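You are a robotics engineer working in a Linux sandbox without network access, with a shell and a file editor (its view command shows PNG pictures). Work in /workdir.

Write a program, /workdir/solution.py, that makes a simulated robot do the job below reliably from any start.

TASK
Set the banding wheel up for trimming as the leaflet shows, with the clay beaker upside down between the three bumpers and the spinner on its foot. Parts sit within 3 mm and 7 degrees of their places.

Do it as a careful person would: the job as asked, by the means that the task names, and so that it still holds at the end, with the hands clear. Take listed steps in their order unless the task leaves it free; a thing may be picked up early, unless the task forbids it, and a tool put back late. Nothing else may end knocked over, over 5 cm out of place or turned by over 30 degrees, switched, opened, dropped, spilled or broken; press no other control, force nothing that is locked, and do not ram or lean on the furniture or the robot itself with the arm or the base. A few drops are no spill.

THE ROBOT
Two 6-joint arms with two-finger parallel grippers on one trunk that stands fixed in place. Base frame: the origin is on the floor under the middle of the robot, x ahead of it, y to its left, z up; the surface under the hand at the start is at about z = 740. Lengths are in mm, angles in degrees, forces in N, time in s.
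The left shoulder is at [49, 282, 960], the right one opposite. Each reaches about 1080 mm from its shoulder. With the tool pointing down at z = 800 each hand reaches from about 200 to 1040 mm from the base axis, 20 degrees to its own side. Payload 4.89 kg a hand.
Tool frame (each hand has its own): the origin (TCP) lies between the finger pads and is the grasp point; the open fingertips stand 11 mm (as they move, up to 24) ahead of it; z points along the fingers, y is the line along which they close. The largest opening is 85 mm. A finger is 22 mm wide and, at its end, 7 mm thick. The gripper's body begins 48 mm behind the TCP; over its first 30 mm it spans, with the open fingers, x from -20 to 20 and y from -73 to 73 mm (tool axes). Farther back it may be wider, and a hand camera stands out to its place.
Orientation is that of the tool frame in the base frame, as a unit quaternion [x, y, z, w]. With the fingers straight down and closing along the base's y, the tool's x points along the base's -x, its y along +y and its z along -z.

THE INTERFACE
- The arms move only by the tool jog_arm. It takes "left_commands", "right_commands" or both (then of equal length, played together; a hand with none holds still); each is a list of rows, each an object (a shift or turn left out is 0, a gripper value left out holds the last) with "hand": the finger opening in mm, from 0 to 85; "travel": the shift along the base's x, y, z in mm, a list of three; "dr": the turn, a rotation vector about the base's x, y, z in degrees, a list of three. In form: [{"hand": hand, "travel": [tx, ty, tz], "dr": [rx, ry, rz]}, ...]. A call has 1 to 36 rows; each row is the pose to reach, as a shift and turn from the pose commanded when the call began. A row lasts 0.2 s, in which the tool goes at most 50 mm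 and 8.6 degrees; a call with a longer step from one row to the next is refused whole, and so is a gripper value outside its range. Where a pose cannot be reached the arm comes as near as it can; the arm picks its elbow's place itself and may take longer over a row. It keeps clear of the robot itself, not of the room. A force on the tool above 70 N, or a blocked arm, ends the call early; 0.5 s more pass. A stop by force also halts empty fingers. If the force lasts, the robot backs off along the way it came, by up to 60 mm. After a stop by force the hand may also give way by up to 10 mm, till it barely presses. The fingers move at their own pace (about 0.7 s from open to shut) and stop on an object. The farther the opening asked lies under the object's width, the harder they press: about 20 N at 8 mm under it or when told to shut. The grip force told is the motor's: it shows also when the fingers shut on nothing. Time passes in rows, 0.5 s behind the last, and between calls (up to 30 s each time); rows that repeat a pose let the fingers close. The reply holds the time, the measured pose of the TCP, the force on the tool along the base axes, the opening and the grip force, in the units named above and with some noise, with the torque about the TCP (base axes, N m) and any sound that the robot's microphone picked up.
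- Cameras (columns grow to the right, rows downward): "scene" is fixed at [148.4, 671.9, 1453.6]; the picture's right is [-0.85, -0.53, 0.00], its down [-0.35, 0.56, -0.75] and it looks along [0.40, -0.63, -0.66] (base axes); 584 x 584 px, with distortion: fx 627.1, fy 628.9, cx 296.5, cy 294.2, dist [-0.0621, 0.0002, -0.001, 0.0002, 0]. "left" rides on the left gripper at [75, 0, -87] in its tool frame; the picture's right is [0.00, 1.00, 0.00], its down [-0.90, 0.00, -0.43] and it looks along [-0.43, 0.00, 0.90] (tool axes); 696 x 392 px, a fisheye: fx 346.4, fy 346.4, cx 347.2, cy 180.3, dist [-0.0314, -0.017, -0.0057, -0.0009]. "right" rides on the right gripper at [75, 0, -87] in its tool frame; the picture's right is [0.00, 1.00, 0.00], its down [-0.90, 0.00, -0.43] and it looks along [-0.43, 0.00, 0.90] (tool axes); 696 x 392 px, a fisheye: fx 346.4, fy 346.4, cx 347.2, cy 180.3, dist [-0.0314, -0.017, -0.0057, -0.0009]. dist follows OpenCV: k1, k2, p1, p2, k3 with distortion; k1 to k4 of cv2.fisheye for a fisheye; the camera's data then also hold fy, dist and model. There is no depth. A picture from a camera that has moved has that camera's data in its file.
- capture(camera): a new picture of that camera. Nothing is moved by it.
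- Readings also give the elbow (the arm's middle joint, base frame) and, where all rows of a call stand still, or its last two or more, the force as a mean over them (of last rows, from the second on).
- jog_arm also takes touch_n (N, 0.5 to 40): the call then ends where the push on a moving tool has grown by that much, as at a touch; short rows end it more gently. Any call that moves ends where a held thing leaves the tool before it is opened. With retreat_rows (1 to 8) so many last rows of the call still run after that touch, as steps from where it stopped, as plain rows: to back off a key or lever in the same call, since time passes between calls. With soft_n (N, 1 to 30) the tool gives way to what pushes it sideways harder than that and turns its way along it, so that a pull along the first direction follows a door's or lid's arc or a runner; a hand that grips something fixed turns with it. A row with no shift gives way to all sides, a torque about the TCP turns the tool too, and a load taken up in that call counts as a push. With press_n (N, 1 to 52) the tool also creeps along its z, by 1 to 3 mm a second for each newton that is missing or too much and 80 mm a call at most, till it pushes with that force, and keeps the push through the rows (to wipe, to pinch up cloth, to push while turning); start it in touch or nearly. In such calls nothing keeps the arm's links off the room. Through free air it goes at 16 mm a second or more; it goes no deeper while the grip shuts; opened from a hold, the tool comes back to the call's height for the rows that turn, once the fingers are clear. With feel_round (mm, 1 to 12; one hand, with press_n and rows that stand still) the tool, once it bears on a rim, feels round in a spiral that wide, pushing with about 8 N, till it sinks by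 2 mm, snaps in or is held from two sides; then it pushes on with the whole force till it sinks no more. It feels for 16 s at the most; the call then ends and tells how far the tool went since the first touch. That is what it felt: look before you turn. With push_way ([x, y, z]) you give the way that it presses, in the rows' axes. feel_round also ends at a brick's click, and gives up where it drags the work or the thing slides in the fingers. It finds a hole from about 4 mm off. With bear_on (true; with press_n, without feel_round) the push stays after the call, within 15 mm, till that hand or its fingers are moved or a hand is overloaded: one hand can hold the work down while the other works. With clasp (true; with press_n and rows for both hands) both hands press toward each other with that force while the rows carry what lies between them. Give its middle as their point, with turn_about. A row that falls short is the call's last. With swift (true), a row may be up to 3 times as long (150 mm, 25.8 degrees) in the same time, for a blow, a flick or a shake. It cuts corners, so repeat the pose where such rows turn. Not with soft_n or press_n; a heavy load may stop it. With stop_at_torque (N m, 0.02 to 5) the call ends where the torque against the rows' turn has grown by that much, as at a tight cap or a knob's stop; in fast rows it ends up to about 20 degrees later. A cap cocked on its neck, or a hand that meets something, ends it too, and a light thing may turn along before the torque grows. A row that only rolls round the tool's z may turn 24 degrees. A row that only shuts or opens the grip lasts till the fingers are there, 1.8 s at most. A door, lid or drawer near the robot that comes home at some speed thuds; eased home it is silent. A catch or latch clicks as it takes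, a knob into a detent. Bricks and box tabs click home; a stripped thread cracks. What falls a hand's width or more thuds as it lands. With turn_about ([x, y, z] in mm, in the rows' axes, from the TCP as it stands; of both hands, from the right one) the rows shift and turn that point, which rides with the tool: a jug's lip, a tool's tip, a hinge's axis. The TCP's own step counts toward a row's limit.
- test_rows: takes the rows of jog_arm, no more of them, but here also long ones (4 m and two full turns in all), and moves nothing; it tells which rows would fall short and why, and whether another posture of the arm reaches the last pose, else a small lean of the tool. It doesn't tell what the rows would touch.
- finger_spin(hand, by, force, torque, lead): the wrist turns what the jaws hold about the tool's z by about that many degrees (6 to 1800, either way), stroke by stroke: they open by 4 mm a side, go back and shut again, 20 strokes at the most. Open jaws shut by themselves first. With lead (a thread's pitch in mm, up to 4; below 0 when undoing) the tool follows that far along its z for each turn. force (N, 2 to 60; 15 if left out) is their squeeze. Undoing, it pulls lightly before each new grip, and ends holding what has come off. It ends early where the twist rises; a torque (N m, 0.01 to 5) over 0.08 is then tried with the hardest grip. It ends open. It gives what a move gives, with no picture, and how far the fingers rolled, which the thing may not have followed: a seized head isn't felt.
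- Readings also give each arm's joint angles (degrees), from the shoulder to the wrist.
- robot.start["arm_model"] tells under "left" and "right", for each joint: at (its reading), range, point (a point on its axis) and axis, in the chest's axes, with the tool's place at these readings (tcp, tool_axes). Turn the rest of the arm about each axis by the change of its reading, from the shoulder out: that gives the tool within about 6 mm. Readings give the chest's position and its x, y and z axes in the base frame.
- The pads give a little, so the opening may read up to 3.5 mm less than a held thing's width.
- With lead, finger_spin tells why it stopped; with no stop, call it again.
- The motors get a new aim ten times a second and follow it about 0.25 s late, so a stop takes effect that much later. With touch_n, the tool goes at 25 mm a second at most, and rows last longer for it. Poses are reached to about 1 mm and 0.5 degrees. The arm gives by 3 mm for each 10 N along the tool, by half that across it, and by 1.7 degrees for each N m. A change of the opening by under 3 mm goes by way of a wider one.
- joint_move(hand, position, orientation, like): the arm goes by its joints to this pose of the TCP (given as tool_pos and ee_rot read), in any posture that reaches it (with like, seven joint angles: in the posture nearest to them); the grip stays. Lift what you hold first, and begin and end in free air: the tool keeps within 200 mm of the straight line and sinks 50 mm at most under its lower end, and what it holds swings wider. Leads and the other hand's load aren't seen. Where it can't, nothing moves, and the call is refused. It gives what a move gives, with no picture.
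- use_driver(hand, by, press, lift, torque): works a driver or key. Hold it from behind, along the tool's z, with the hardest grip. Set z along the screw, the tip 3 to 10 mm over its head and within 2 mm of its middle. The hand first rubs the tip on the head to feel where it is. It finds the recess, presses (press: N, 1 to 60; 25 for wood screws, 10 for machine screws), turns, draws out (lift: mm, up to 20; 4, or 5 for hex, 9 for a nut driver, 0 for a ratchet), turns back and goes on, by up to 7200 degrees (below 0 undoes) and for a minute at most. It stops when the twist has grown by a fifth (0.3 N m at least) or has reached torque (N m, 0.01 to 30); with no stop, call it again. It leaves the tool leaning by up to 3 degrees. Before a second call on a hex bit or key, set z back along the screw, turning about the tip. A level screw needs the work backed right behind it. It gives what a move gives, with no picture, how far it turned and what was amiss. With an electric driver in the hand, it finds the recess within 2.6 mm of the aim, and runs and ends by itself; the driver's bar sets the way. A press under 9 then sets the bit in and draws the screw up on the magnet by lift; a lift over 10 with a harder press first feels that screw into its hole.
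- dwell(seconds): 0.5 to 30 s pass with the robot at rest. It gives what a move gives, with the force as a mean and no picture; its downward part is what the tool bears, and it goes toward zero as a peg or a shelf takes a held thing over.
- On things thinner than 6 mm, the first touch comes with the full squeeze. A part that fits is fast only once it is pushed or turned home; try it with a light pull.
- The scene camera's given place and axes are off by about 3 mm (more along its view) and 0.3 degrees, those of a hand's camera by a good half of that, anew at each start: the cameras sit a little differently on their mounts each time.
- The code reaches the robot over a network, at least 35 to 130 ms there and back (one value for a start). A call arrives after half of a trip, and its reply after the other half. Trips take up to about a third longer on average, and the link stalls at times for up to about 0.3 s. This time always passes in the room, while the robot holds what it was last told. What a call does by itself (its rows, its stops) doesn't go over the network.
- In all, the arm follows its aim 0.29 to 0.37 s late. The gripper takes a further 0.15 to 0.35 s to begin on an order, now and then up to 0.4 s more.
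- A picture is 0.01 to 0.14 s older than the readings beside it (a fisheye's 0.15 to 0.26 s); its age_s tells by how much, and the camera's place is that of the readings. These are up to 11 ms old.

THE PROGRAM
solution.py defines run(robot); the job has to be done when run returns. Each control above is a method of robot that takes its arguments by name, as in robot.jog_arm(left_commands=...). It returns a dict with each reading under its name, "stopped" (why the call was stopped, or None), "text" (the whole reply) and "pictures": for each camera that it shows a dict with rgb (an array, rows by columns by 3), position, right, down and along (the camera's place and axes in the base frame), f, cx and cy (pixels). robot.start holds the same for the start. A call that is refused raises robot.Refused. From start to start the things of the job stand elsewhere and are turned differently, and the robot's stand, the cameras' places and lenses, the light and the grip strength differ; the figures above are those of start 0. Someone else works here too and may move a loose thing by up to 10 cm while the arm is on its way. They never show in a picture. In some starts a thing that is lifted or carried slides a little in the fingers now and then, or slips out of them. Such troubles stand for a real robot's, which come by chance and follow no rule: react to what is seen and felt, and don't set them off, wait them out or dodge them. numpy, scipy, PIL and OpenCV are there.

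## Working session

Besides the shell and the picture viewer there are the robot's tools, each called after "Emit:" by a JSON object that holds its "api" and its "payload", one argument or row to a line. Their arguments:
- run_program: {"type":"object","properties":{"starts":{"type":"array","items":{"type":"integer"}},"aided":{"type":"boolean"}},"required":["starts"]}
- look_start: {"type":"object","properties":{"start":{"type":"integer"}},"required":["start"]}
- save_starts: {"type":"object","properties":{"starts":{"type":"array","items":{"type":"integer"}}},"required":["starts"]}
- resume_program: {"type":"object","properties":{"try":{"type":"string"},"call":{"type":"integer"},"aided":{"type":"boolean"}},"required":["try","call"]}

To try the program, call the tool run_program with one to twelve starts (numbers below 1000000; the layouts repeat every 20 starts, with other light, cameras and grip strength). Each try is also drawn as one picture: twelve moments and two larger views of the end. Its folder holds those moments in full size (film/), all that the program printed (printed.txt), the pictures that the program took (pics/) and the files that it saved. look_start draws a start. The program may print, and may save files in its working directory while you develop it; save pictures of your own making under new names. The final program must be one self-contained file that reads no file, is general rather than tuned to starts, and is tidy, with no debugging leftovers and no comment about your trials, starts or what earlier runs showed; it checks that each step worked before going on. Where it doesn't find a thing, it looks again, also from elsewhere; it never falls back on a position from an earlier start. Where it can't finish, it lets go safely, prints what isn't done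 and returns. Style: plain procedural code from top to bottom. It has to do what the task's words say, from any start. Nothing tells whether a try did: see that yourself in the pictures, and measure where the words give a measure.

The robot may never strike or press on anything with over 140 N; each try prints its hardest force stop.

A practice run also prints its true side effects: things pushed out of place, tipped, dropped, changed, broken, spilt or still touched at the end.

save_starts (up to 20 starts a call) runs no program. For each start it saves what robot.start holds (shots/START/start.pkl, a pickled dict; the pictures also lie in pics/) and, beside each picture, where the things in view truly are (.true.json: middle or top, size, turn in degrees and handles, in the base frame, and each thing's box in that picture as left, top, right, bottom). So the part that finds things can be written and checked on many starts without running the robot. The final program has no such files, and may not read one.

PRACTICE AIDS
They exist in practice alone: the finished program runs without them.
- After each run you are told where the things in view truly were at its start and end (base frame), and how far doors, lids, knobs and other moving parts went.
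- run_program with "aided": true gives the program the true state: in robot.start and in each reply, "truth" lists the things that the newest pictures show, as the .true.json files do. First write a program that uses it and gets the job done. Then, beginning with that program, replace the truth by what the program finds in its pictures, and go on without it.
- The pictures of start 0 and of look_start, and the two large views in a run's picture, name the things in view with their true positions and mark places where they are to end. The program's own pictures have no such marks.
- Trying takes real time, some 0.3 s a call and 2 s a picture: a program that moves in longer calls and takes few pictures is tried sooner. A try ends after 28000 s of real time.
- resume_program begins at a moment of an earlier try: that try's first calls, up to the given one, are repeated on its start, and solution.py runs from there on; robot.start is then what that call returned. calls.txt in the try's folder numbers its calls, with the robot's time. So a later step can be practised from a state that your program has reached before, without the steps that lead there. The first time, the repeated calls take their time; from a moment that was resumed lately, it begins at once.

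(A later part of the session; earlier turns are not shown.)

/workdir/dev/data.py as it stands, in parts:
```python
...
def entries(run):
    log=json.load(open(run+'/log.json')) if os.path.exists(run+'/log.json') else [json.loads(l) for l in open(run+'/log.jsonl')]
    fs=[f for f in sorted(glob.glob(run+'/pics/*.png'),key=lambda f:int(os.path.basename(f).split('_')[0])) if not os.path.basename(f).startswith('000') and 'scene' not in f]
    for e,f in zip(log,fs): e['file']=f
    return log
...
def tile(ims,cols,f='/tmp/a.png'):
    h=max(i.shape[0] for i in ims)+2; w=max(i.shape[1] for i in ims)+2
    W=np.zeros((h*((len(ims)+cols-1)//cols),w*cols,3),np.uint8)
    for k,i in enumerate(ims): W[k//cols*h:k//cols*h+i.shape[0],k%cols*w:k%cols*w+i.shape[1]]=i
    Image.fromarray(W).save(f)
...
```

Emit:
{"api": "run_program", "payload": {
  "starts": [27,37,20,22,23,24,29,35,36,38,25,39],
  "aided": true
}}

```text
start 27: the program ran to its end; ended at 743 s after 424 calls; force stops 0; side effects: none; picture: runs/021_start27/film.png
truly, at the start (base frame, mm): wheel stand middle [594.0, -52.0, 781.0], turned -4.0 degrees; splash pan middle [605.0, 171.0, 768.0], turned 99.0 degrees; thrust bearing middle [805.0, -157.0, 756.0], turned 145.0 degrees; banding wheel head middle [583.0, -253.0, 756.0], turned 0.0 degrees; wheel bat middle [571.0, -478.0, 763.0], turned -88.0 degrees; bat pin middle [740.0, -180.0, 758.0], turned -90.0 degrees; centring post middle [792.0, -78.0, 761.0], turned -24.0 degrees; rubber bumper middle [762.0, 135.0, 748.0], turned 3.0 degrees; bat pin middle [709.0, -43.0, 752.0], turned -14.0 degrees; centring post middle [784.0, 31.0, 761.0], turned 95.0 degrees; rubber bumper middle [819.0, 347.0, 748.0], turned -63.0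 degrees; bat pin middle [740.0, -250.0, 758.0], turned -90.0 degrees; centring post middle [847.0, -297.0, 761.0], turned 58.0 degrees; rubber bumper middle [730.0, 384.0, 748.0], turned -117.0 degrees; clay beaker middle [542.0, 348.0, 773.0], turned -79.0 degrees; trimming spinner middle [657.0, 337.0, 747.0], turned -179.0 degrees
truly, at the end (base frame, mm): splash pan middle [593.0, -52.0, 788.0], turned 84.0 degrees; banding wheel head middle [594.0, -51.0, 818.0], turned 0.0 degrees; wheel bat middle [593.0, -52.0, 839.0], turned 0.0 degrees; bat pin middle [594.0, 11.0, 837.0], turned -75.0 degrees; centring post middle [555.0, -30.0, 856.0], turned -10.0 degrees; rubber bumper middle [555.0, -30.0, 866.0], turned -12.0 degrees; bat pin middle [539.0, -83.0, 837.0], turned -15.0 degrees; centring post middle [593.0, -95.0, 856.0], turned 80.0 degrees; rubber bumper middle [593.0, -95.0, 866.0], turned -94.0 degrees; bat pin middle [648.0, -84.0, 837.0], turned -76.0 degrees; centring post middle [630.0, -30.0, 856.0], turned 88.0 degrees; rubber bumper middle [630.0, -30.0, 866.0], turned -163.0 degrees; clay beaker middle [592.0, -51.0, 877.0], turned -109.0 degrees; trimming spinner middle [593.0, -50.0, 913.0], turned 151.0 degrees; bat rest middle [571.0, -478.0, 749.0], turned -88.0 degrees
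The wheel is set up.

start 37: the program ran to its end; ended at 749 s after 410 calls; force stops 0; side effects: none; picture: runs/021_start37/film.png
truly, at the start (base frame, mm): wheel stand middle [511.0, 32.0, 781.0], turned -133.0 degrees; splash pan middle [552.0, 257.0, 768.0], turned 0.0 degrees; thrust bearing middle [735.0, -35.0, 746.0], turned 12.0 degrees; banding wheel head middle [425.0, -171.0, 756.0], turned -3.0 degrees; wheel bat middle [626.0, -395.0, 763.0], turned -103.0 degrees; bat pin middle [715.0, -101.0, 758.0], turned -95.0 degrees; centring post middle [758.0, -350.0, 761.0], turned 81.0 degrees; rubber bumper middle [765.0, 217.0, 748.0], turned 124.0 degrees; bat pin middle [712.0, -136.0, 758.0], turned -95.0 degrees; centring post middle [638.0, -10.0, 761.0], turned 135.0 degrees; rubber bumper middle [785.0, 332.0, 748.0], turned -72.0 degrees; bat pin middle [709.0, -171.0, 758.0], turned -95.0 degrees; centring post middle [673.0, -37.0, 761.0], turned -22.0 degrees; rubber bumper middle [698.0, 401.0, 748.0], turned 105.0 degrees; clay beaker middle [511.0, 421.0, 773.0], turned -159.0 degrees; trimming spinner middle [593.0, 414.0, 747.0], turned -88.0 degrees
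truly, at the end (base frame, mm): wheel stand middle [511.0, 32.0, 781.0], turned -133.0 degrees; splash pan middle [510.0, 32.0, 788.0], turned -30.0 degrees; banding wheel head middle [511.0, 32.0, 818.0], turned 1.0 degrees; wheel bat middle [512.0, 31.0, 839.0], turned 1.0 degrees; bat pin middle [566.0, 1.0, 837.0], turned -112.0 degrees; centring post middle [474.0, 52.0, 856.0], turned 110.0 degrees; rubber bumper middle [512.0, -13.0, 866.0], turned 94.0 degrees; bat pin middle [457.0, -1.0, 837.0], turned -124.0 degrees; centring post middle [512.0, -12.0, 856.0], turned 0.0 degrees; rubber bumper middle [475.0, 52.0, 866.0], turned -102.0 degrees; bat pin middle [510.0, 95.0, 837.0], turned -79.0 degrees; centring post middle [549.0, 53.0, 856.0], turned -21.0 degrees; rubber bumper middle [549.0, 54.0, 866.0], turned 57.0 degrees; clay beaker middle [513.0, 31.0, 877.0], turned 157.0 degrees; trimming spinner middle [513.0, 31.0, 913.0], turned -132.0 degrees; bat rest middle [627.0, -393.0, 749.0], turned -104.0 degrees
Setback: the bat slipped out of the fingers
Setback: the right hand did not get where it was sent: stopped in row 1 (right hand): the held thing left the tool; the commanded pose is now the measured one
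Setback: the bumper is not where it was
The wheel is set up.

start 20: the program ran to its end; ended at 654 s after 377 calls; force stops 0; side effects: none; picture: runs/021_start20/film.png
truly, at the start (base frame, mm): wheel stand middle [563.0, -34.0, 781.0], turned -97.0 degrees; splash pan middle [358.0, 119.0, 768.0], turned -179.0 degrees; thrust bearing middle [689.0, -409.0, 746.0], turned -60.0 degrees; banding wheel head middle [343.0, -128.0, 756.0], turned 168.0 degrees; wheel bat middle [476.0, -400.0, 763.0], turned -73.0 degrees; bat pin middle [690.0, -180.0, 758.0], turned -90.0 degrees; centring post middle [783.0, -267.0, 761.0], turned 36.0 degrees; rubber bumper middle [729.0, -17.0, 748.0], turned -137.0 degrees; bat pin middle [704.0, -66.0, 752.0], turned 172.0 degrees; centring post middle [820.0, -317.0, 761.0], turned 159.0 degrees; rubber bumper middle [743.0, 319.0, 748.0], turned 149.0 degrees; bat pin middle [690.0, -250.0, 758.0], turned -90.0 degrees; centring post middle [738.0, -129.0, 761.0], turned -66.0 degrees; rubber bumper middle [624.0, 326.0, 748.0], turned -88.0 degrees; clay beaker middle [559.0, 366.0, 773.0], turned -77.0 degrees; trimming spinner middle [568.0, 267.0, 747.0], turned -132.0 degrees
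truly, at the end (base frame, mm): splash pan middle [562.0, -33.0, 788.0], turned -179.0 degrees; banding wheel head middle [563.0, -34.0, 818.0], turned -180.0 degrees; wheel bat middle [564.0, -33.0, 839.0], turned -60.0 degrees; bat pin middle [618.0, -2.0, 837.0], turned -91.0 degrees; centring post middle [526.0, -55.0, 856.0], turned 37.0 degrees; rubber bumper middle [563.0, 10.0, 866.0], turned -63.0 degrees; bat pin middle [509.0, -2.0, 837.0], turned -97.0 degrees; centring post middle [601.0, -54.0, 856.0], turned 173.0 degrees; rubber bumper middle [526.0, -55.0, 866.0], turned 101.0 degrees; bat pin middle [564.0, -97.0, 837.0], turned -76.0 degrees; centring post middle [564.0, 10.0, 856.0], turned -96.0 degrees; rubber bumper middle [601.0, -54.0, 866.0], turned -103.0 degrees; clay beaker middle [564.0, -34.0, 877.0], turned -131.0 degrees; trimming spinner middle [565.0, -33.0, 913.0], turned -162.0 degrees; bat rest middle [476.0, -400.0, 749.0], turned -73.0 degrees
Setback: the beaker is not where it was
The wheel is set up.

start 22: the program ran to its end; ended at 735 s after 415 calls; force stops 0; side effects: none; picture: runs/021_start22/film.png
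truly, at the start (base frame, mm): wheel stand middle [420.0, 11.0, 781.0], turned -90.0 degrees; splash pan middle [527.0, 218.0, 768.0], turned -88.0 degrees; thrust bearing middle [711.0, -215.0, 746.0], turned 60.0 degrees; banding wheel head middle [433.0, -174.0, 756.0], turned -18.0 degrees; wheel bat middle [559.0, -413.0, 763.0], turned -107.0 degrees; bat pin middle [635.0, 33.0, 752.0], turned 25.0 degrees; centring post middle [770.0, -295.0, 761.0], turned -118.0 degrees; rubber bumper middle [679.0, 73.0, 748.0], turned -20.0 degrees; bat pin middle [589.0, -56.0, 746.0], turned -159.0 degrees; centring post middle [667.0, 144.0, 761.0], turned 165.0 degrees; rubber bumper middle [751.0, 254.0, 748.0], turned -94.0 degrees; bat pin middle [619.0, -178.0, 758.0], turned -73.0 degrees; centring post middle [770.0, -134.0, 761.0], turned 0.0 degrees; rubber bumper middle [761.0, 429.0, 748.0], turned -84.0 degrees; clay beaker middle [474.0, 405.0, 773.0], turned -99.0 degrees; trimming spinner middle [667.0, 333.0, 747.0], turned -93.0 degrees
truly, at the end (base frame, mm): splash pan middle [420.0, 11.0, 788.0], turned -104.0 degrees; banding wheel head middle [421.0, 11.0, 818.0], turned 1.0 degrees; wheel bat middle [420.0, 11.0, 839.0], turned 1.0 degrees; bat pin middle [475.0, -20.0, 837.0], turned 25.0 degrees; centring post middle [382.0, 32.0, 856.0], turned -68.0 degrees; rubber bumper middle [457.0, 33.0, 866.0], turned -34.0 degrees; bat pin middle [366.0, -21.0, 837.0], turned -143.0 degrees; centring post middle [457.0, 33.0, 856.0], turned 151.0 degrees; rubber bumper middle [382.0, 32.0, 866.0], turned -11.0 degrees; bat pin middle [419.0, 74.0, 837.0], turned -44.0 degrees; centring post middle [420.0, -33.0, 856.0], turned 2.0 degrees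; rubber bumper middle [420.0, -33.0, 866.0], turned -144.0 degrees; clay beaker middle [420.0, 10.0, 877.0], turned -143.0 degrees; trimming spinner middle [418.0, 11.0, 913.0], turned -123.0 degrees; bat rest middle [559.0, -413.0, 749.0], turned -107.0 degrees
Setback: the bumper slipped out of the fingers
The wheel is set up.

start 23: the program ran to its end; ended at 2298 s after 866 calls; force stops 0; side effects: none; picture: runs/021_start23/film.png
truly, at the start (base frame, mm): wheel stand middle [572.0, -35.0, 781.0], turned -107.0 degrees; splash pan middle [586.0, 173.0, 768.0], turned -89.0 degrees; thrust bearing middle [807.0, -310.0, 761.0], turned -180.0 degrees; banding wheel head middle [544.0, -234.0, 756.0], turned 71.0 degrees; wheel bat middle [615.0, -463.0, 763.0], turned -82.0 degrees; bat pin middle [726.0, -99.0, 752.0], turned -8.0 degrees; centring post middle [866.0, -361.0, 761.0], turned 149.0 degrees; rubber bumper middle [754.0, 41.0, 748.0], turned 33.0 degrees; bat pin middle [770.0, -227.0, 758.0], turned -91.0 degrees; centring post middle [799.0, -44.0, 761.0], turned -158.0 degrees; rubber bumper middle [833.0, 214.0, 748.0], turned -113.0 degrees; bat pin middle [769.0, -262.0, 758.0], turned -91.0 degrees; centring post middle [835.0, -142.0, 761.0], turned -172.0 degrees; rubber bumper middle [840.0, 290.0, 748.0], turned -110.0 degrees; clay beaker middle [538.0, 381.0, 773.0], turned -102.0 degrees; trimming spinner middle [640.0, 346.0, 747.0], turned -143.0 degrees
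truly, at the end (base frame, mm): wheel stand middle [572.0, -35.0, 781.0], turned -107.0 degrees; splash pan middle [586.0, 173.0, 768.0], turned -89.0 degrees; thrust bearing middle [807.0, -310.0, 761.0], turned -180.0 degrees; banding wheel head middle [544.0, -234.0, 756.0], turned 71.0 degrees; wheel bat middle [615.0, -463.0, 763.0], turned -82.0 degrees; bat pin middle [726.0, -99.0, 752.0], turned -8.0 degrees; centring post middle [866.0, -361.0, 761.0], turned 149.0 degrees; rubber bumper middle [754.0, 41.0, 748.0], turned 33.0 degrees; bat pin middle [770.0, -227.0, 758.0], turned -91.0 degrees; centring post middle [799.0, -44.0, 761.0], turned -158.0 degrees; rubber bumper middle [833.0, 214.0, 748.0], turned -113.0 degrees; bat pin middle [769.0, -262.0, 758.0], turned -91.0 degrees; centring post middle [835.0, -142.0, 761.0], turned -172.0 degrees; rubber bumper middle [840.0, 290.0, 748.0], turned -110.0 degrees; clay beaker middle [538.0, 381.0, 773.0], turned -102.0 degrees; trimming spinner middle [640.0, 346.0, 747.0], turned -143.0 degrees
Setback: the beaker is not to be found
Setback: the beaker is not to be found
Setback: the beaker is not to be found
Setback: the right hand did not get where it was sent: None
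Setback: the beaker is not where it was
Setback: the beaker is not to be found
Setback: the right hand did not get where it was sent: None
Setback: the beaker is out of the fingers' reach
Setback: the beaker is not to be found
Setback: the right hand did not get where it was sent: None
Traceback (most recent call last):
  File "solution.py", line 1660, in run
    try: _run(robot)
         ~~~~^^^^^^^
  File "solution.py", line 1585, in run
    attempt(job, next_step if job["parts"] else survey)
    ~~~~~~~^^^^^^^^^^^^^^^^^^^^^^^^^^^^^^^^^^^^^^^^^^^^
  File "solution.py", line 1666, in attempt
    if job['state']['clock']>_LIMIT: raise TimeoutError('practice time limit')
                                     ^^^^^^^^^^^^^^^^^^^^^^^^^^^^^^^^^^^^^^^^^
TimeoutError: practice time limit

start 24: the program ran to its end; ended at 635 s after 348 calls; force stops 0; side effects: none; picture: runs/021_start24/film.png
truly, at the start (base frame, mm): wheel stand middle [690.0, -48.0, 781.0], turned -43.0 degrees; splash pan middle [633.0, 180.0, 768.0], turned -96.0 degrees; thrust bearing middle [823.0, -386.0, 746.0], turned -85.0 degrees; banding wheel head middle [579.0, -237.0, 756.0], turned -89.0 degrees; wheel bat middle [625.0, -483.0, 763.0], turned -75.0 degrees; bat pin middle [827.0, -131.0, 758.0], turned -90.0 degrees; centring post middle [827.0, 86.0, 761.0], turned 111.0 degrees; rubber bumper middle [847.0, 8.0, 748.0], turned -90.0 degrees; bat pin middle [827.0, -166.0, 758.0], turned -90.0 degrees; centring post middle [845.0, -29.0, 761.0], turned -74.0 degrees; rubber bumper middle [905.0, 320.0, 748.0], turned -15.0 degrees; bat pin middle [827.0, -201.0, 758.0], turned -90.0 degrees; centring post middle [716.0, -172.0, 761.0], turned -125.0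 degrees; rubber bumper middle [850.0, 380.0, 748.0], turned -107.0 degrees; clay beaker middle [578.0, 365.0, 773.0], turned -102.0 degrees; trimming spinner middle [689.0, 360.0, 747.0], turned -62.0 degrees
truly, at the end (base frame, mm): wheel stand middle [690.0, -48.0, 781.0], turned -43.0 degrees; splash pan middle [689.0, -48.0, 788.0], turned -110.0 degrees; banding wheel head middle [690.0, -48.0, 818.0], turned -73.0 degrees; wheel bat middle [690.0, -48.0, 839.0], turned -73.0 degrees; bat pin middle [676.0, -109.0, 837.0], turned -179.0 degrees; centring post middle [700.0, -5.0, 856.0], turned 99.0 degrees; rubber bumper middle [649.0, -61.0, 866.0], turned 2.0 degrees; centring post middle [649.0, -61.0, 856.0], turned -118.0 degrees; rubber bumper middle [700.0, -5.0, 866.0], turned -43.0 degrees; bat pin middle [644.0, -5.0, 837.0], turned -59.0 degrees; centring post middle [721.0, -77.0, 856.0], turned 148.0 degrees; rubber bumper middle [721.0, -77.0, 866.0], turned -134.0 degrees; clay beaker middle [690.0, -47.0, 877.0], turned -160.0 degrees; trimming spinner middle [690.0, -46.0, 913.0], turned -89.0 degrees; bat rest middle [626.0, -484.0, 749.0], turned -74.0 degrees
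Setback: the bearing is not where it was
The wheel is set up.

start 29: the program ran to its end; ended at 696 s after 403 calls; force stops 0; side effects: none; picture: runs/021_start29/film.png
truly, at the start (base frame, mm): wheel stand middle [597.0, 24.0, 781.0], turned 1.0 degrees; splash pan middle [440.0, 218.0, 768.0], turned 90.0 degrees; thrust bearing middle [721.0, -158.0, 761.0], turned -97.0 degrees; banding wheel head middle [489.0, -188.0, 756.0], turned 116.0 degrees; wheel bat middle [559.0, -437.0, 763.0], turned -83.0 degrees; bat pin middle [685.0, -28.0, 752.0], turned -175.0 degrees; centring post middle [490.0, 26.0, 761.0], turned -121.0 degrees; rubber bumper middle [678.0, 141.0, 748.0], turned -145.0 degrees; bat pin middle [664.0, -152.0, 758.0], turned -93.0 degrees; centring post middle [474.0, -55.0, 761.0], turned 160.0 degrees; rubber bumper middle [781.0, 388.0, 748.0], turned -108.0 degrees; bat pin middle [662.0, -186.0, 758.0], turned -93.0 degrees; centring post middle [788.0, -242.0, 761.0], turned -66.0 degrees; rubber bumper middle [708.0, 419.0, 748.0], turned -84.0 degrees; clay beaker middle [617.0, 311.0, 773.0], turned -128.0 degrees; trimming spinner middle [693.0, 281.0, 747.0], turned -78.0 degrees
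truly, at the end (base frame, mm): wheel stand middle [597.0, 24.0, 781.0], turned 1.0 degrees; splash pan middle [596.0, 25.0, 788.0], turned 75.0 degrees; banding wheel head middle [597.0, 24.0, 818.0], turned 119.0 degrees; wheel bat middle [597.0, 25.0, 839.0], turned -1.0 degrees; bat pin middle [597.0, 87.0, 837.0], turned 168.0 degrees; centring post middle [596.0, -19.0, 856.0], turned -121.0 degrees; rubber bumper middle [596.0, -19.0, 866.0], turned -56.0 degrees; bat pin middle [542.0, -7.0, 837.0], turned -138.0 degrees; rubber bumper middle [560.0, 48.0, 866.0], turned -123.0 degrees; bat pin middle [651.0, -8.0, 837.0], turned -79.0 degrees; centring post middle [560.0, 47.0, 856.0], turned -36.0 degrees; rubber bumper middle [635.0, 46.0, 866.0], turned -115.0 degrees; clay beaker middle [597.0, 24.0, 877.0], turned -159.0 degrees; trimming spinner middle [596.0, 25.0, 913.0], turned -109.0 degrees; bat rest middle [560.0, -437.0, 749.0], turned -83.0 degrees
The wheel is set up.

start 35: the program ran to its end; ended at 713 s after 393 calls; force stops 0; side effects: none; picture: runs/021_start35/film.png
truly, at the start (base frame, mm): wheel stand middle [601.0, -17.0, 781.0], turned -126.0 degrees; splash pan middle [627.0, 200.0, 768.0], turned -87.0 degrees; thrust bearing middle [659.0, -299.0, 746.0], turned 31.0 degrees; banding wheel head middle [528.0, -253.0, 756.0], turned 172.0 degrees; wheel bat middle [614.0, -474.0, 763.0], turned -127.0 degrees; bat pin middle [744.0, -170.0, 758.0], turned -86.0 degrees; centring post middle [640.0, -215.0, 761.0], turned -106.0 degrees; rubber bumper middle [729.0, -23.0, 748.0], turned -155.0 degrees; bat pin middle [757.0, -114.0, 746.0], turned 5.0 degrees; centring post middle [767.0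, 112.0, 761.0], turned 133.0 degrees; rubber bumper middle [904.0, 290.0, 748.0], turned -61.0 degrees; bat pin middle [748.0, -240.0, 758.0], turned -86.0 degrees; centring post middle [639.0, -151.0, 761.0], turned -99.0 degrees; rubber bumper middle [714.0, 405.0, 748.0], turned -39.0 degrees; clay beaker middle [545.0, 387.0, 773.0], turned -117.0 degrees; trimming spinner middle [779.0, 260.0, 747.0], turned -126.0 degrees
truly, at the end (base frame, mm): splash pan middle [600.0, -18.0, 788.0], turned -104.0 degrees; banding wheel head middle [601.0, -17.0, 818.0], turned 180.0 degrees; wheel bat middle [601.0, -17.0, 839.0], turned -60.0 degrees; bat pin middle [547.0, 14.0, 837.0], turned -72.0 degrees; centring post middle [564.0, -39.0, 856.0], turned -76.0 degrees; rubber bumper middle [563.0, -38.0, 866.0], turned -5.0 degrees; bat pin middle [601.0, -80.0, 837.0], turned 14.0 degrees; centring post middle [639.0, -39.0, 856.0], turned 117.0 degrees; rubber bumper middle [639.0, -39.0, 866.0], turned -91.0 degrees; bat pin middle [656.0, 14.0, 837.0], turned -54.0 degrees; centring post middle [602.0, 26.0, 856.0], turned -174.0 degrees; rubber bumper middle [602.0, 27.0, 866.0], turned -85.0 degrees; clay beaker middle [600.0, -16.0, 877.0], turned -162.0 degrees; trimming spinner middle [599.0, -16.0, 913.0], turned -156.0 degrees; bat rest middle [614.0, -473.0, 749.0], turned -127.0 degrees
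The wheel is set up.

start 36: the program ran to its end; ended at 683 s after 390 calls; force stops 0; side effects: none; picture: runs/021_start36/film.png
truly, at the start (base frame, mm): wheel stand middle [633.0, 55.0, 781.0], turned -90.0 degrees; splash pan middle [498.0, 280.0, 768.0], turned 81.0 degrees; thrust bearing middle [795.0, -277.0, 746.0], turned -159.0 degrees; banding wheel head middle [596.0, -142.0, 756.0], turned -68.0 degrees; wheel bat middle [598.0, -357.0, 763.0], turned -72.0 degrees; bat pin middle [794.0, 60.0, 752.0], turned 124.0 degrees; centring post middle [747.0, -289.0, 761.0], turned 165.0 degrees; rubber bumper middle [665.0, 236.0, 748.0], turned -70.0 degrees; bat pin middle [740.0, -115.0, 758.0], turned -90.0 degrees; centring post middle [753.0, -366.0, 761.0], turned -6.0 degrees; rubber bumper middle [782.0, 450.0, 748.0], turned -23.0 degrees; bat pin middle [740.0, -150.0, 758.0], turned -90.0 degrees; centring post middle [927.0, -230.0, 761.0], turned -174.0 degrees; rubber bumper middle [625.0, 446.0, 748.0], turned -64.0 degrees; clay beaker middle [522.0, 455.0, 773.0], turned 40.0 degrees; trimming spinner middle [654.0, 394.0, 747.0], turned -84.0 degrees
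truly, at the end (base frame, mm): wheel stand middle [633.0, 55.0, 781.0], turned -90.0 degrees; splash pan middle [632.0, 54.0, 788.0], turned 61.0 degrees; banding wheel head middle [633.0, 55.0, 818.0], turned -58.0 degrees; wheel bat middle [632.0, 55.0, 839.0], turned -59.0 degrees; bat pin middle [686.0, 88.0, 837.0], turned 126.0 degrees; centring post middle [631.0, 99.0, 856.0], turned -89.0 degrees; rubber bumper middle [595.0, 32.0, 866.0], turned -99.0 degrees; bat pin middle [577.0, 85.0, 837.0], turned -135.0 degrees; centring post middle [670.0, 35.0, 856.0], turned 25.0 degrees; rubber bumper middle [670.0, 35.0, 866.0], turned -67.0 degrees; bat pin middle [634.0, -8.0, 837.0], turned -88.0 degrees; centring post middle [595.0, 32.0, 856.0], turned 158.0 degrees; rubber bumper middle [631.0, 99.0, 866.0], turned -62.0 degrees; clay beaker middle [631.0, 55.0, 877.0], turned -4.0 degrees; trimming spinner middle [631.0, 55.0, 913.0], turned -128.0 degrees; bat rest middle [598.0, -357.0, 749.0], turned -72.0 degrees
The wheel is set up.

start 38: the program ran to its end; ended at 707 s after 392 calls; force stops 0; side effects: none; picture: runs/021_start38/film.png
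truly, at the start (base frame, mm): wheel stand middle [462.0, -46.0, 781.0], turned -89.0 degrees; splash pan middle [514.0, 186.0, 768.0], turned -72.0 degrees; thrust bearing middle [636.0, -236.0, 746.0], turned 30.0 degrees; banding wheel head middle [492.0, -254.0, 756.0], turned 174.0 degrees; wheel bat middle [591.0, -483.0, 763.0], turned -121.0 degrees; bat pin middle [715.0, -167.0, 758.0], turned -83.0 degrees; centring post middle [803.0, 119.0, 761.0], turned -92.0 degrees; rubber bumper middle [616.0, -68.0, 748.0], turned 151.0 degrees; bat pin middle [720.0, -202.0, 758.0], turned -83.0 degrees; centring post middle [822.0, -156.0, 761.0], turned 88.0 degrees; rubber bumper middle [839.0, 275.0, 748.0], turned -93.0 degrees; bat pin middle [724.0, -237.0, 758.0], turned -83.0 degrees; centring post middle [739.0, -105.0, 747.0], turned 17.0 degrees; rubber bumper middle [773.0, 379.0, 748.0], turned -71.0 degrees; clay beaker middle [559.0, 397.0, 773.0], turned -76.0 degrees; trimming spinner middle [629.0, 355.0, 747.0], turned -76.0 degrees
truly, at the end (base frame, mm): splash pan middle [462.0, -46.0, 788.0], turned -72.0 degrees; banding wheel head middle [463.0, -46.0, 818.0], turned 176.0 degrees; wheel bat middle [463.0, -46.0, 839.0], turned -64.0 degrees; bat pin middle [519.0, -18.0, 837.0], turned -133.0 degrees; centring post middle [425.0, -65.0, 856.0], turned -111.0 degrees; rubber bumper middle [425.0, -65.0, 866.0], turned -78.0 degrees; bat pin middle [410.0, -11.0, 837.0], turned 3.0 degrees; centring post middle [499.0, -70.0, 856.0], turned 114.0 degrees; rubber bumper middle [466.0, -3.0, 866.0], turned -128.0 degrees; bat pin middle [459.0, -109.0, 837.0], turned -68.0 degrees; centring post middle [466.0, -3.0, 856.0], turned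 -147.0 degrees; rubber bumper middle [500.0, -70.0, 866.0], turned -120.0 degrees; clay beaker middle [464.0, -46.0, 877.0], turned -125.0 degrees; trimming spinner middle [463.0, -46.0, 913.0], turned -110.0 degrees; bat rest middle [592.0, -484.0, 749.0], turned -120.0 degrees
Setback: the pan is not where it was
The wheel is set up.

start 25: the program ran to its end; ended at 1935 s after 966 calls; force stops 0; side effects: none; picture: runs/021_start25/film.png
truly, at the start (base frame, mm): wheel stand middle [750.0, 0.0, 781.0], turned 87.0 degrees; splash pan middle [389.0, 160.0, 768.0], turned -164.0 degrees; thrust bearing middle [674.0, -193.0, 746.0], turned 175.0 degrees; banding wheel head middle [468.0, -237.0, 756.0], turned 101.0 degrees; wheel bat middle [529.0, -467.0, 763.0], turned -85.0 degrees; bat pin middle [745.0, -157.0, 758.0], turned -90.0 degrees; centring post middle [537.0, -65.0, 761.0], turned 60.0 degrees; rubber bumper middle [701.0, 126.0, 748.0], turned -118.0 degrees; bat pin middle [745.0, -192.0, 758.0], turned -90.0 degrees; centring post middle [796.0, -364.0, 747.0], turned 173.0 degrees; rubber bumper middle [688.0, 291.0, 748.0], turned 113.0 degrees; bat pin middle [746.0, -227.0, 758.0], turned -90.0 degrees; centring post middle [634.0, 72.0, 761.0], turned 155.0 degrees; rubber bumper middle [741.0, 328.0, 748.0], turned -89.0 degrees; clay beaker middle [537.0, 366.0, 773.0], turned -80.0 degrees; trimming spinner middle [620.0, 342.0, 747.0], turned -58.0 degrees
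truly, at the end (base frame, mm): wheel stand middle [750.0, 0.0, 781.0], turned 87.0 degrees; splash pan middle [751.0, -1.0, 788.0], turned 166.0 degrees; thrust bearing middle [750.0, -1.0, 796.0], turned 157.0 degrees; banding wheel head middle [750.0, 0.0, 818.0], turned 133.0 degrees; wheel bat middle [750.0, 1.0, 839.0], turned 13.0 degrees; bat pin middle [810.0, -18.0, 837.0], turned -122.0 degrees; centring post middle [709.0, 14.0, 856.0], turned -134.0 degrees; rubber bumper middle [782.0, 31.0, 866.0], turned -60.0 degrees; bat pin middle [704.0, -43.0, 837.0], turned -105.0 degrees; centring post middle [759.0, -41.0, 856.0], turned -158.0 degrees; rubber bumper middle [709.0, 14.0, 866.0], turned 96.0 degrees; bat pin middle [736.0, 62.0, 837.0], turned -77.0 degrees; centring post middle [781.0, 30.0, 856.0], turned -123.0 degrees; rubber bumper middle [760.0, -42.0, 866.0], turned -97.0 degrees; clay beaker middle [750.0, 2.0, 877.0], turned -113.0 degrees; trimming spinner middle [749.0, 2.0, 913.0], turned -75.0 degrees
Setback: the post is not where it was
Setback: the post slipped out of the fingers
Setback: there is no room to grip the post
Setback: the bat slipped out of the fingers
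The wheel is set up.

start 39: the program ran to its end; ended at 752 s after 422 calls; force stops 0; side effects: none; picture: runs/021_start39/film.png
truly, at the start (base frame, mm): wheel stand middle [789.0, 33.0, 781.0], turned -85.0 degrees; splash pan middle [531.0, 229.0, 768.0], turned -70.0 degrees; thrust bearing middle [788.0, -412.0, 746.0], turned -23.0 degrees; banding wheel head middle [582.0, -151.0, 756.0], turned -42.0 degrees; wheel bat middle [675.0, -390.0, 763.0], turned -90.0 degrees; bat pin middle [801.0, -136.0, 758.0], turned -93.0 degrees; centring post middle [675.0, 58.0, 761.0], turned 163.0 degrees; rubber bumper middle [726.0, 290.0, 748.0], turned 154.0 degrees; bat pin middle [799.0, -171.0, 758.0], turned -93.0 degrees; centring post middle [852.0, -67.0, 761.0], turned -104.0 degrees; rubber bumper middle [797.0, 244.0, 748.0], turned -50.0 degrees; bat pin middle [797.0, -206.0, 758.0], turned -93.0 degrees; centring post middle [557.0, -358.0, 761.0], turned 20.0 degrees; rubber bumper middle [810.0, 307.0, 748.0], turned -126.0 degrees; clay beaker middle [535.0, 419.0, 773.0], turned -91.0 degrees; trimming spinner middle [706.0, 415.0, 747.0], turned -94.0 degrees
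truly, at the end (base frame, mm): wheel stand middle [789.0, 33.0, 781.0], turned -85.0 degrees; splash pan middle [790.0, 33.0, 788.0], turned -85.0 degrees; thrust bearing middle [789.0, 32.0, 796.0], turned 21.0 degrees; banding wheel head middle [789.0, 32.0, 818.0], turned 1.0 degrees; wheel bat middle [789.0, 31.0, 839.0], turned -120.0 degrees; bat pin middle [735.0, 0.0, 837.0], turned -152.0 degrees; rubber bumper middle [789.0, -11.0, 866.0], turned 140.0 degrees; bat pin middle [844.0, 1.0, 837.0], turned -51.0 degrees; centring post middle [790.0, -12.0, 856.0], turned -73.0 degrees; rubber bumper middle [751.0, 53.0, 866.0], turned -64.0 degrees; bat pin middle [788.0, 95.0, 837.0], turned 54.0 degrees; centring post middle [751.0, 53.0, 856.0], turned 73.0 degrees; rubber bumper middle [827.0, 53.0, 866.0], turned -141.0 degrees; clay beaker middle [788.0, 31.0, 877.0], turned -135.0 degrees; trimming spinner middle [788.0, 32.0, 913.0], turned -151.0 degrees; bat rest middle [675.0, -390.0, 749.0], turned -90.0 degrees
Setback: the spinner is not where it was
The wheel is set up.
```

```bash
cd /workdir; cat dev/tr.sh dev/show.py; head -40 runs/021_start23/trace.txt | cut -c1-170; grep -E "=====|!!" runs/021_start25/trace.txt | cut -c1-150
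```

```text
# usage: tr.sh RUN from_time to_time [grep -v pattern]
awk -v a=$2 -v b=$3 '$1+0>=a && $1+0<=b' /workdir/runs/$1/trace.txt | grep -v -E "${4:-rated_grasps|travel}" | sed -E 's/stopped in row [0-9]+ \([a-z]+ hand\):.*//; s/, /,/g; s/ +/ /g' | cut -c1-170
# usage: show.py RUN n[:name,name] ...  -> pictures with the program's next-known poses drawn in
from data import *
run='/workdir/runs/'+sys.argv[1]; L=entries(run); ims=[]
s=float(os.environ.get('S',1)); half=int(os.environ.get('H',0))
for a in sys.argv[2:]:
    n,_,names=a.partition(':'); n=int(n); e=L[n]; v=view_of(e); P=L[min(n+1,len(L)-1)]['parts'] if not os.environ.get('PRE') else e['parts']
    th=[(p[0],np.array(p[1])) for p in P]
    if 'held' in e: th[e['held']]=(th[e['held']][0],v['tool']@np.array((L[n+1] if n+1<len(L) and 'held' in L[n+1] and not os.environ.get('PRE') else e)['heldpose']))
    im=cv2.resize(v['rgb'],None,fx=s,fy=s,interpolation=cv2.INTER_CUBIC)
    for i,(nm,p) in enumerate(th):
        if nm in names.split(','): draw(v,[(nm,p)],s,[t for j,t in enumerate(th) if j!=i and flat_distance(t[1][:3,3],p[:3,3])<120],im)
    ims.append(crop(v,im,apply(v['tool'],(0,0,30)),half,s) if half else im[::-1,::-1])
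tile(ims,int(os.environ.get('C',2)))
   0.0  survey 
   2.2   sweep 
  35.0   sweep 
  35.0    travel left [330.0, 5.0, 1050.0] roll 41 lean 0
  70.3    travel left [520.0, 5.0, 1050.0] roll 30 lean 0
  74.2    travel left [740.0, 5.0, 1050.0] roll 22 lean 0
  78.1    travel left [740.0, 235.0, 1050.0] roll 4 lean 0
  80.8    travel left [520.0, 235.0, 1050.0] roll 6 lean 0
  84.8    travel left [330.0, 235.0, 1050.0] roll 10 lean 0
  89.9    travel right [330.0, -95.0, 1050.0] roll -32 lean 0
  95.0    travel right [520.0, -95.0, 1050.0] roll -22 lean 0
  97.6    travel right [740.0, -95.0, 1050.0] roll -15 lean 0
 101.5    travel right [740.0, -325.0, 1050.0] roll 3 lean 0
 105.6    travel right [520.0, -325.0, 1050.0] roll 5 lean 0
 108.2    travel right [330.0, -325.0, 1050.0] roll 8 lean 0
 114.0   inspect pan@[585.5, 173.1, 766.9] t1 s0.69 ERR[-0.5, 0.1, -1.1] T0
 114.0    travel left [574.0, 190.0, 970.0] roll -47 lean 0
 148.6    travel left [568.0, 162.0, 970.0] roll 47 lean 0
 153.9    spot: #25 True pan@[586.0, 172.7, 768.3] t0 s0.76 ERR[-0.0, -0.3, 0.3] T0
 153.9   inspect: True pan@[586.0, 172.7, 768.3] t0 s0.76 ERR[-0.0, -0.3, 0.3] T0
 153.9   inspect beaker@[209.0, -242.4, 768.0] t90 s0.67 ERR[-329.0, -623.4, -5.0] T0
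 153.9    travel right [212.0, -244.0, 899.0] roll -44 lean 0
 153.9     travel left [430.0, 520.0, 1050.0] roll -35 lean 0
 162.6    travel right [211.0, -240.0, 899.0] roll 44 lean 0
 166.8    spot: #27 False beaker@[209.0, -242.4, 768.0] t90 s0.00 ERR[-329.0, -623.4, -5.0] T0
 166.8   inspect:  beaker@[209.0, -242.4, 768.0] t90 s0.00 ERR[-329.0, -623.4, -5.0] T0
 166.8  survey: 
      stand@[572.1, -34.6, 781.6] t0 s0.71 ERR[0.1, 0.4, 0.6] T0
      pan@[586.0, 172.7, 768.3] t0 s0.76 ERR[-0.0, -0.3, 0.3] T0
      head@[544.1, -234.3, 756.0] t0 s0.83 ERR[0.1, -0.3, 0.0] T0 dyaw0.1
      bat@[614.4, -462.5, 763.0] t0 s0.87 ERR[-0.6, 0.5, 0.0] T0 dyaw0.4
      beaker@[209.0, -242.4, 768.0] t90 s0.00 ERR[-329.0, -623.4, -5.0] T0
      spinner@[639.0, 348.0, 747.0] t0 s0.74 ERR[-1.0, 2.0, 0.0] T0
      bumper@[832.1, 214.7, 748.0] t0 s0.94 ERR[-0.9, 0.7, 0.0] T0
      bumper@[839.1, 290.6, 748.0] t0 s0.90 ERR[-0.9, 0.6, 0.0] T0
      bumper@[753.8, 41.3, 748.0] t0 s0.89 ERR[-0.2, 0.3, 0.0] T0
      pin@[769.2, -262.4, 758.5] t0 s0.81 ERR[0.2, -0.4, 0.5] T0
      pin@[726.0, -98.8, 752.5] t0 s0.80 ERR[0.0, 0.2, 0.5] T0
      pin@[770.0, -227.2, 758.5] t0 s0.77 ERR[0.0, -0.2, 0.5] T0
      post@[834.6, -141.5, 761.5] t0 s0.88 ERR[-0.4, 0.5, 0.5] T0
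  86.5  relocate ======== post cpu 35
 102.4    !! pick RuntimeError('the post is not where it was')
 145.8  relocate ======== post cpu 41
 194.7  fit_part ======== pan cpu 45
 232.5  fit_part ======== bearing cpu 48
 277.3  fit_part ======== head cpu 52
 313.8  fit_part ======== pin cpu 55
 347.4  fit_part ======== pin cpu 58
 375.6  fit_part ======== pin cpu 61
 414.6  fit_part ======== bat cpu 65
 450.7  fit_part ======== post cpu 67
 471.2      !! move RuntimeError('the post slipped out of the fingers')
 688.5   relocate ======== bat cpu 203
 956.3   relocate ======== pin cpu 366
1016.9   relocate ======== pin cpu 367
1049.4   relocate ======== pin cpu 369
1084.5   relocate ======== head cpu 370
1160.5  make_room ======== post cpu 403
1160.5    relocate ======== bearing cpu 403
1200.1    relocate ======== pan cpu 404
1242.2  make_room ======== post cpu 407
1242.2   !! make_room RuntimeError('there is no room to grip the post')
1273.0  relocate ======== post cpu 412
1322.9  fit_part ======== pan cpu 415
1361.8  fit_part ======== bearing cpu 418
1414.2  fit_part ======== head cpu 421
1447.3  fit_part ======== pin cpu 424
1477.8  fit_part ======== pin cpu 428
1511.8  fit_part ======== pin cpu 432
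1559.8  fit_part ======== bat cpu 436
1579.7      !! move RuntimeError('the bat slipped out of the fingers')
1615.8  fit_part ======== bat cpu 444
1649.7  fit_part ======== post cpu 446
1680.0  fit_part ======== post cpu 449
1711.0  fit_part ======== post cpu 451
1746.1  fit_part ======== bumper cpu 453
1783.6  fit_part ======== bumper cpu 455
1814.2  fit_part ======== bumper cpu 456
1849.9  fit_part ======== beaker cpu 458
1885.1  fit_part ======== spinner cpu 460
```

```bash
cd /workdir/dev && python3 - <<'E'
from data import *
r='/workdir/runs/021_start23'
L=entries(r)
tile([np.array(Image.open(L[i]['file']))[::-1,::-1] for i in (6,7,8,9,10,11)],2)
print([(i,L[i]['hand'],L[i]['pos']) for i in range(12)])
E
```

```text
[(0, 'right', [381.9, -178.5, 1048.4]), (1, 'right', [587.8, -179.9, 1054.8]), (2, 'right', [791.4, -182.4, 1047.3]), (3, 'right', [785.6, -447.2, 1049.7]), (4, 'right', [592.5, -442.7, 1051.3]), (5, 'right', [378.0, -445.0, 1048.3]), (6, 'left', [377.9, 88.1, 1052.7]), (7, 'left', [592.6, 89.1, 1049.4]), (8, 'left', [791.7, 92.9, 1049.6]), (9, 'left', [786.1, 354.4, 1051.7]), (10, 'left', [590.7, 353.6, 1046.6]), (11, 'left', [377.8, 358.0, 1047.9])]
```

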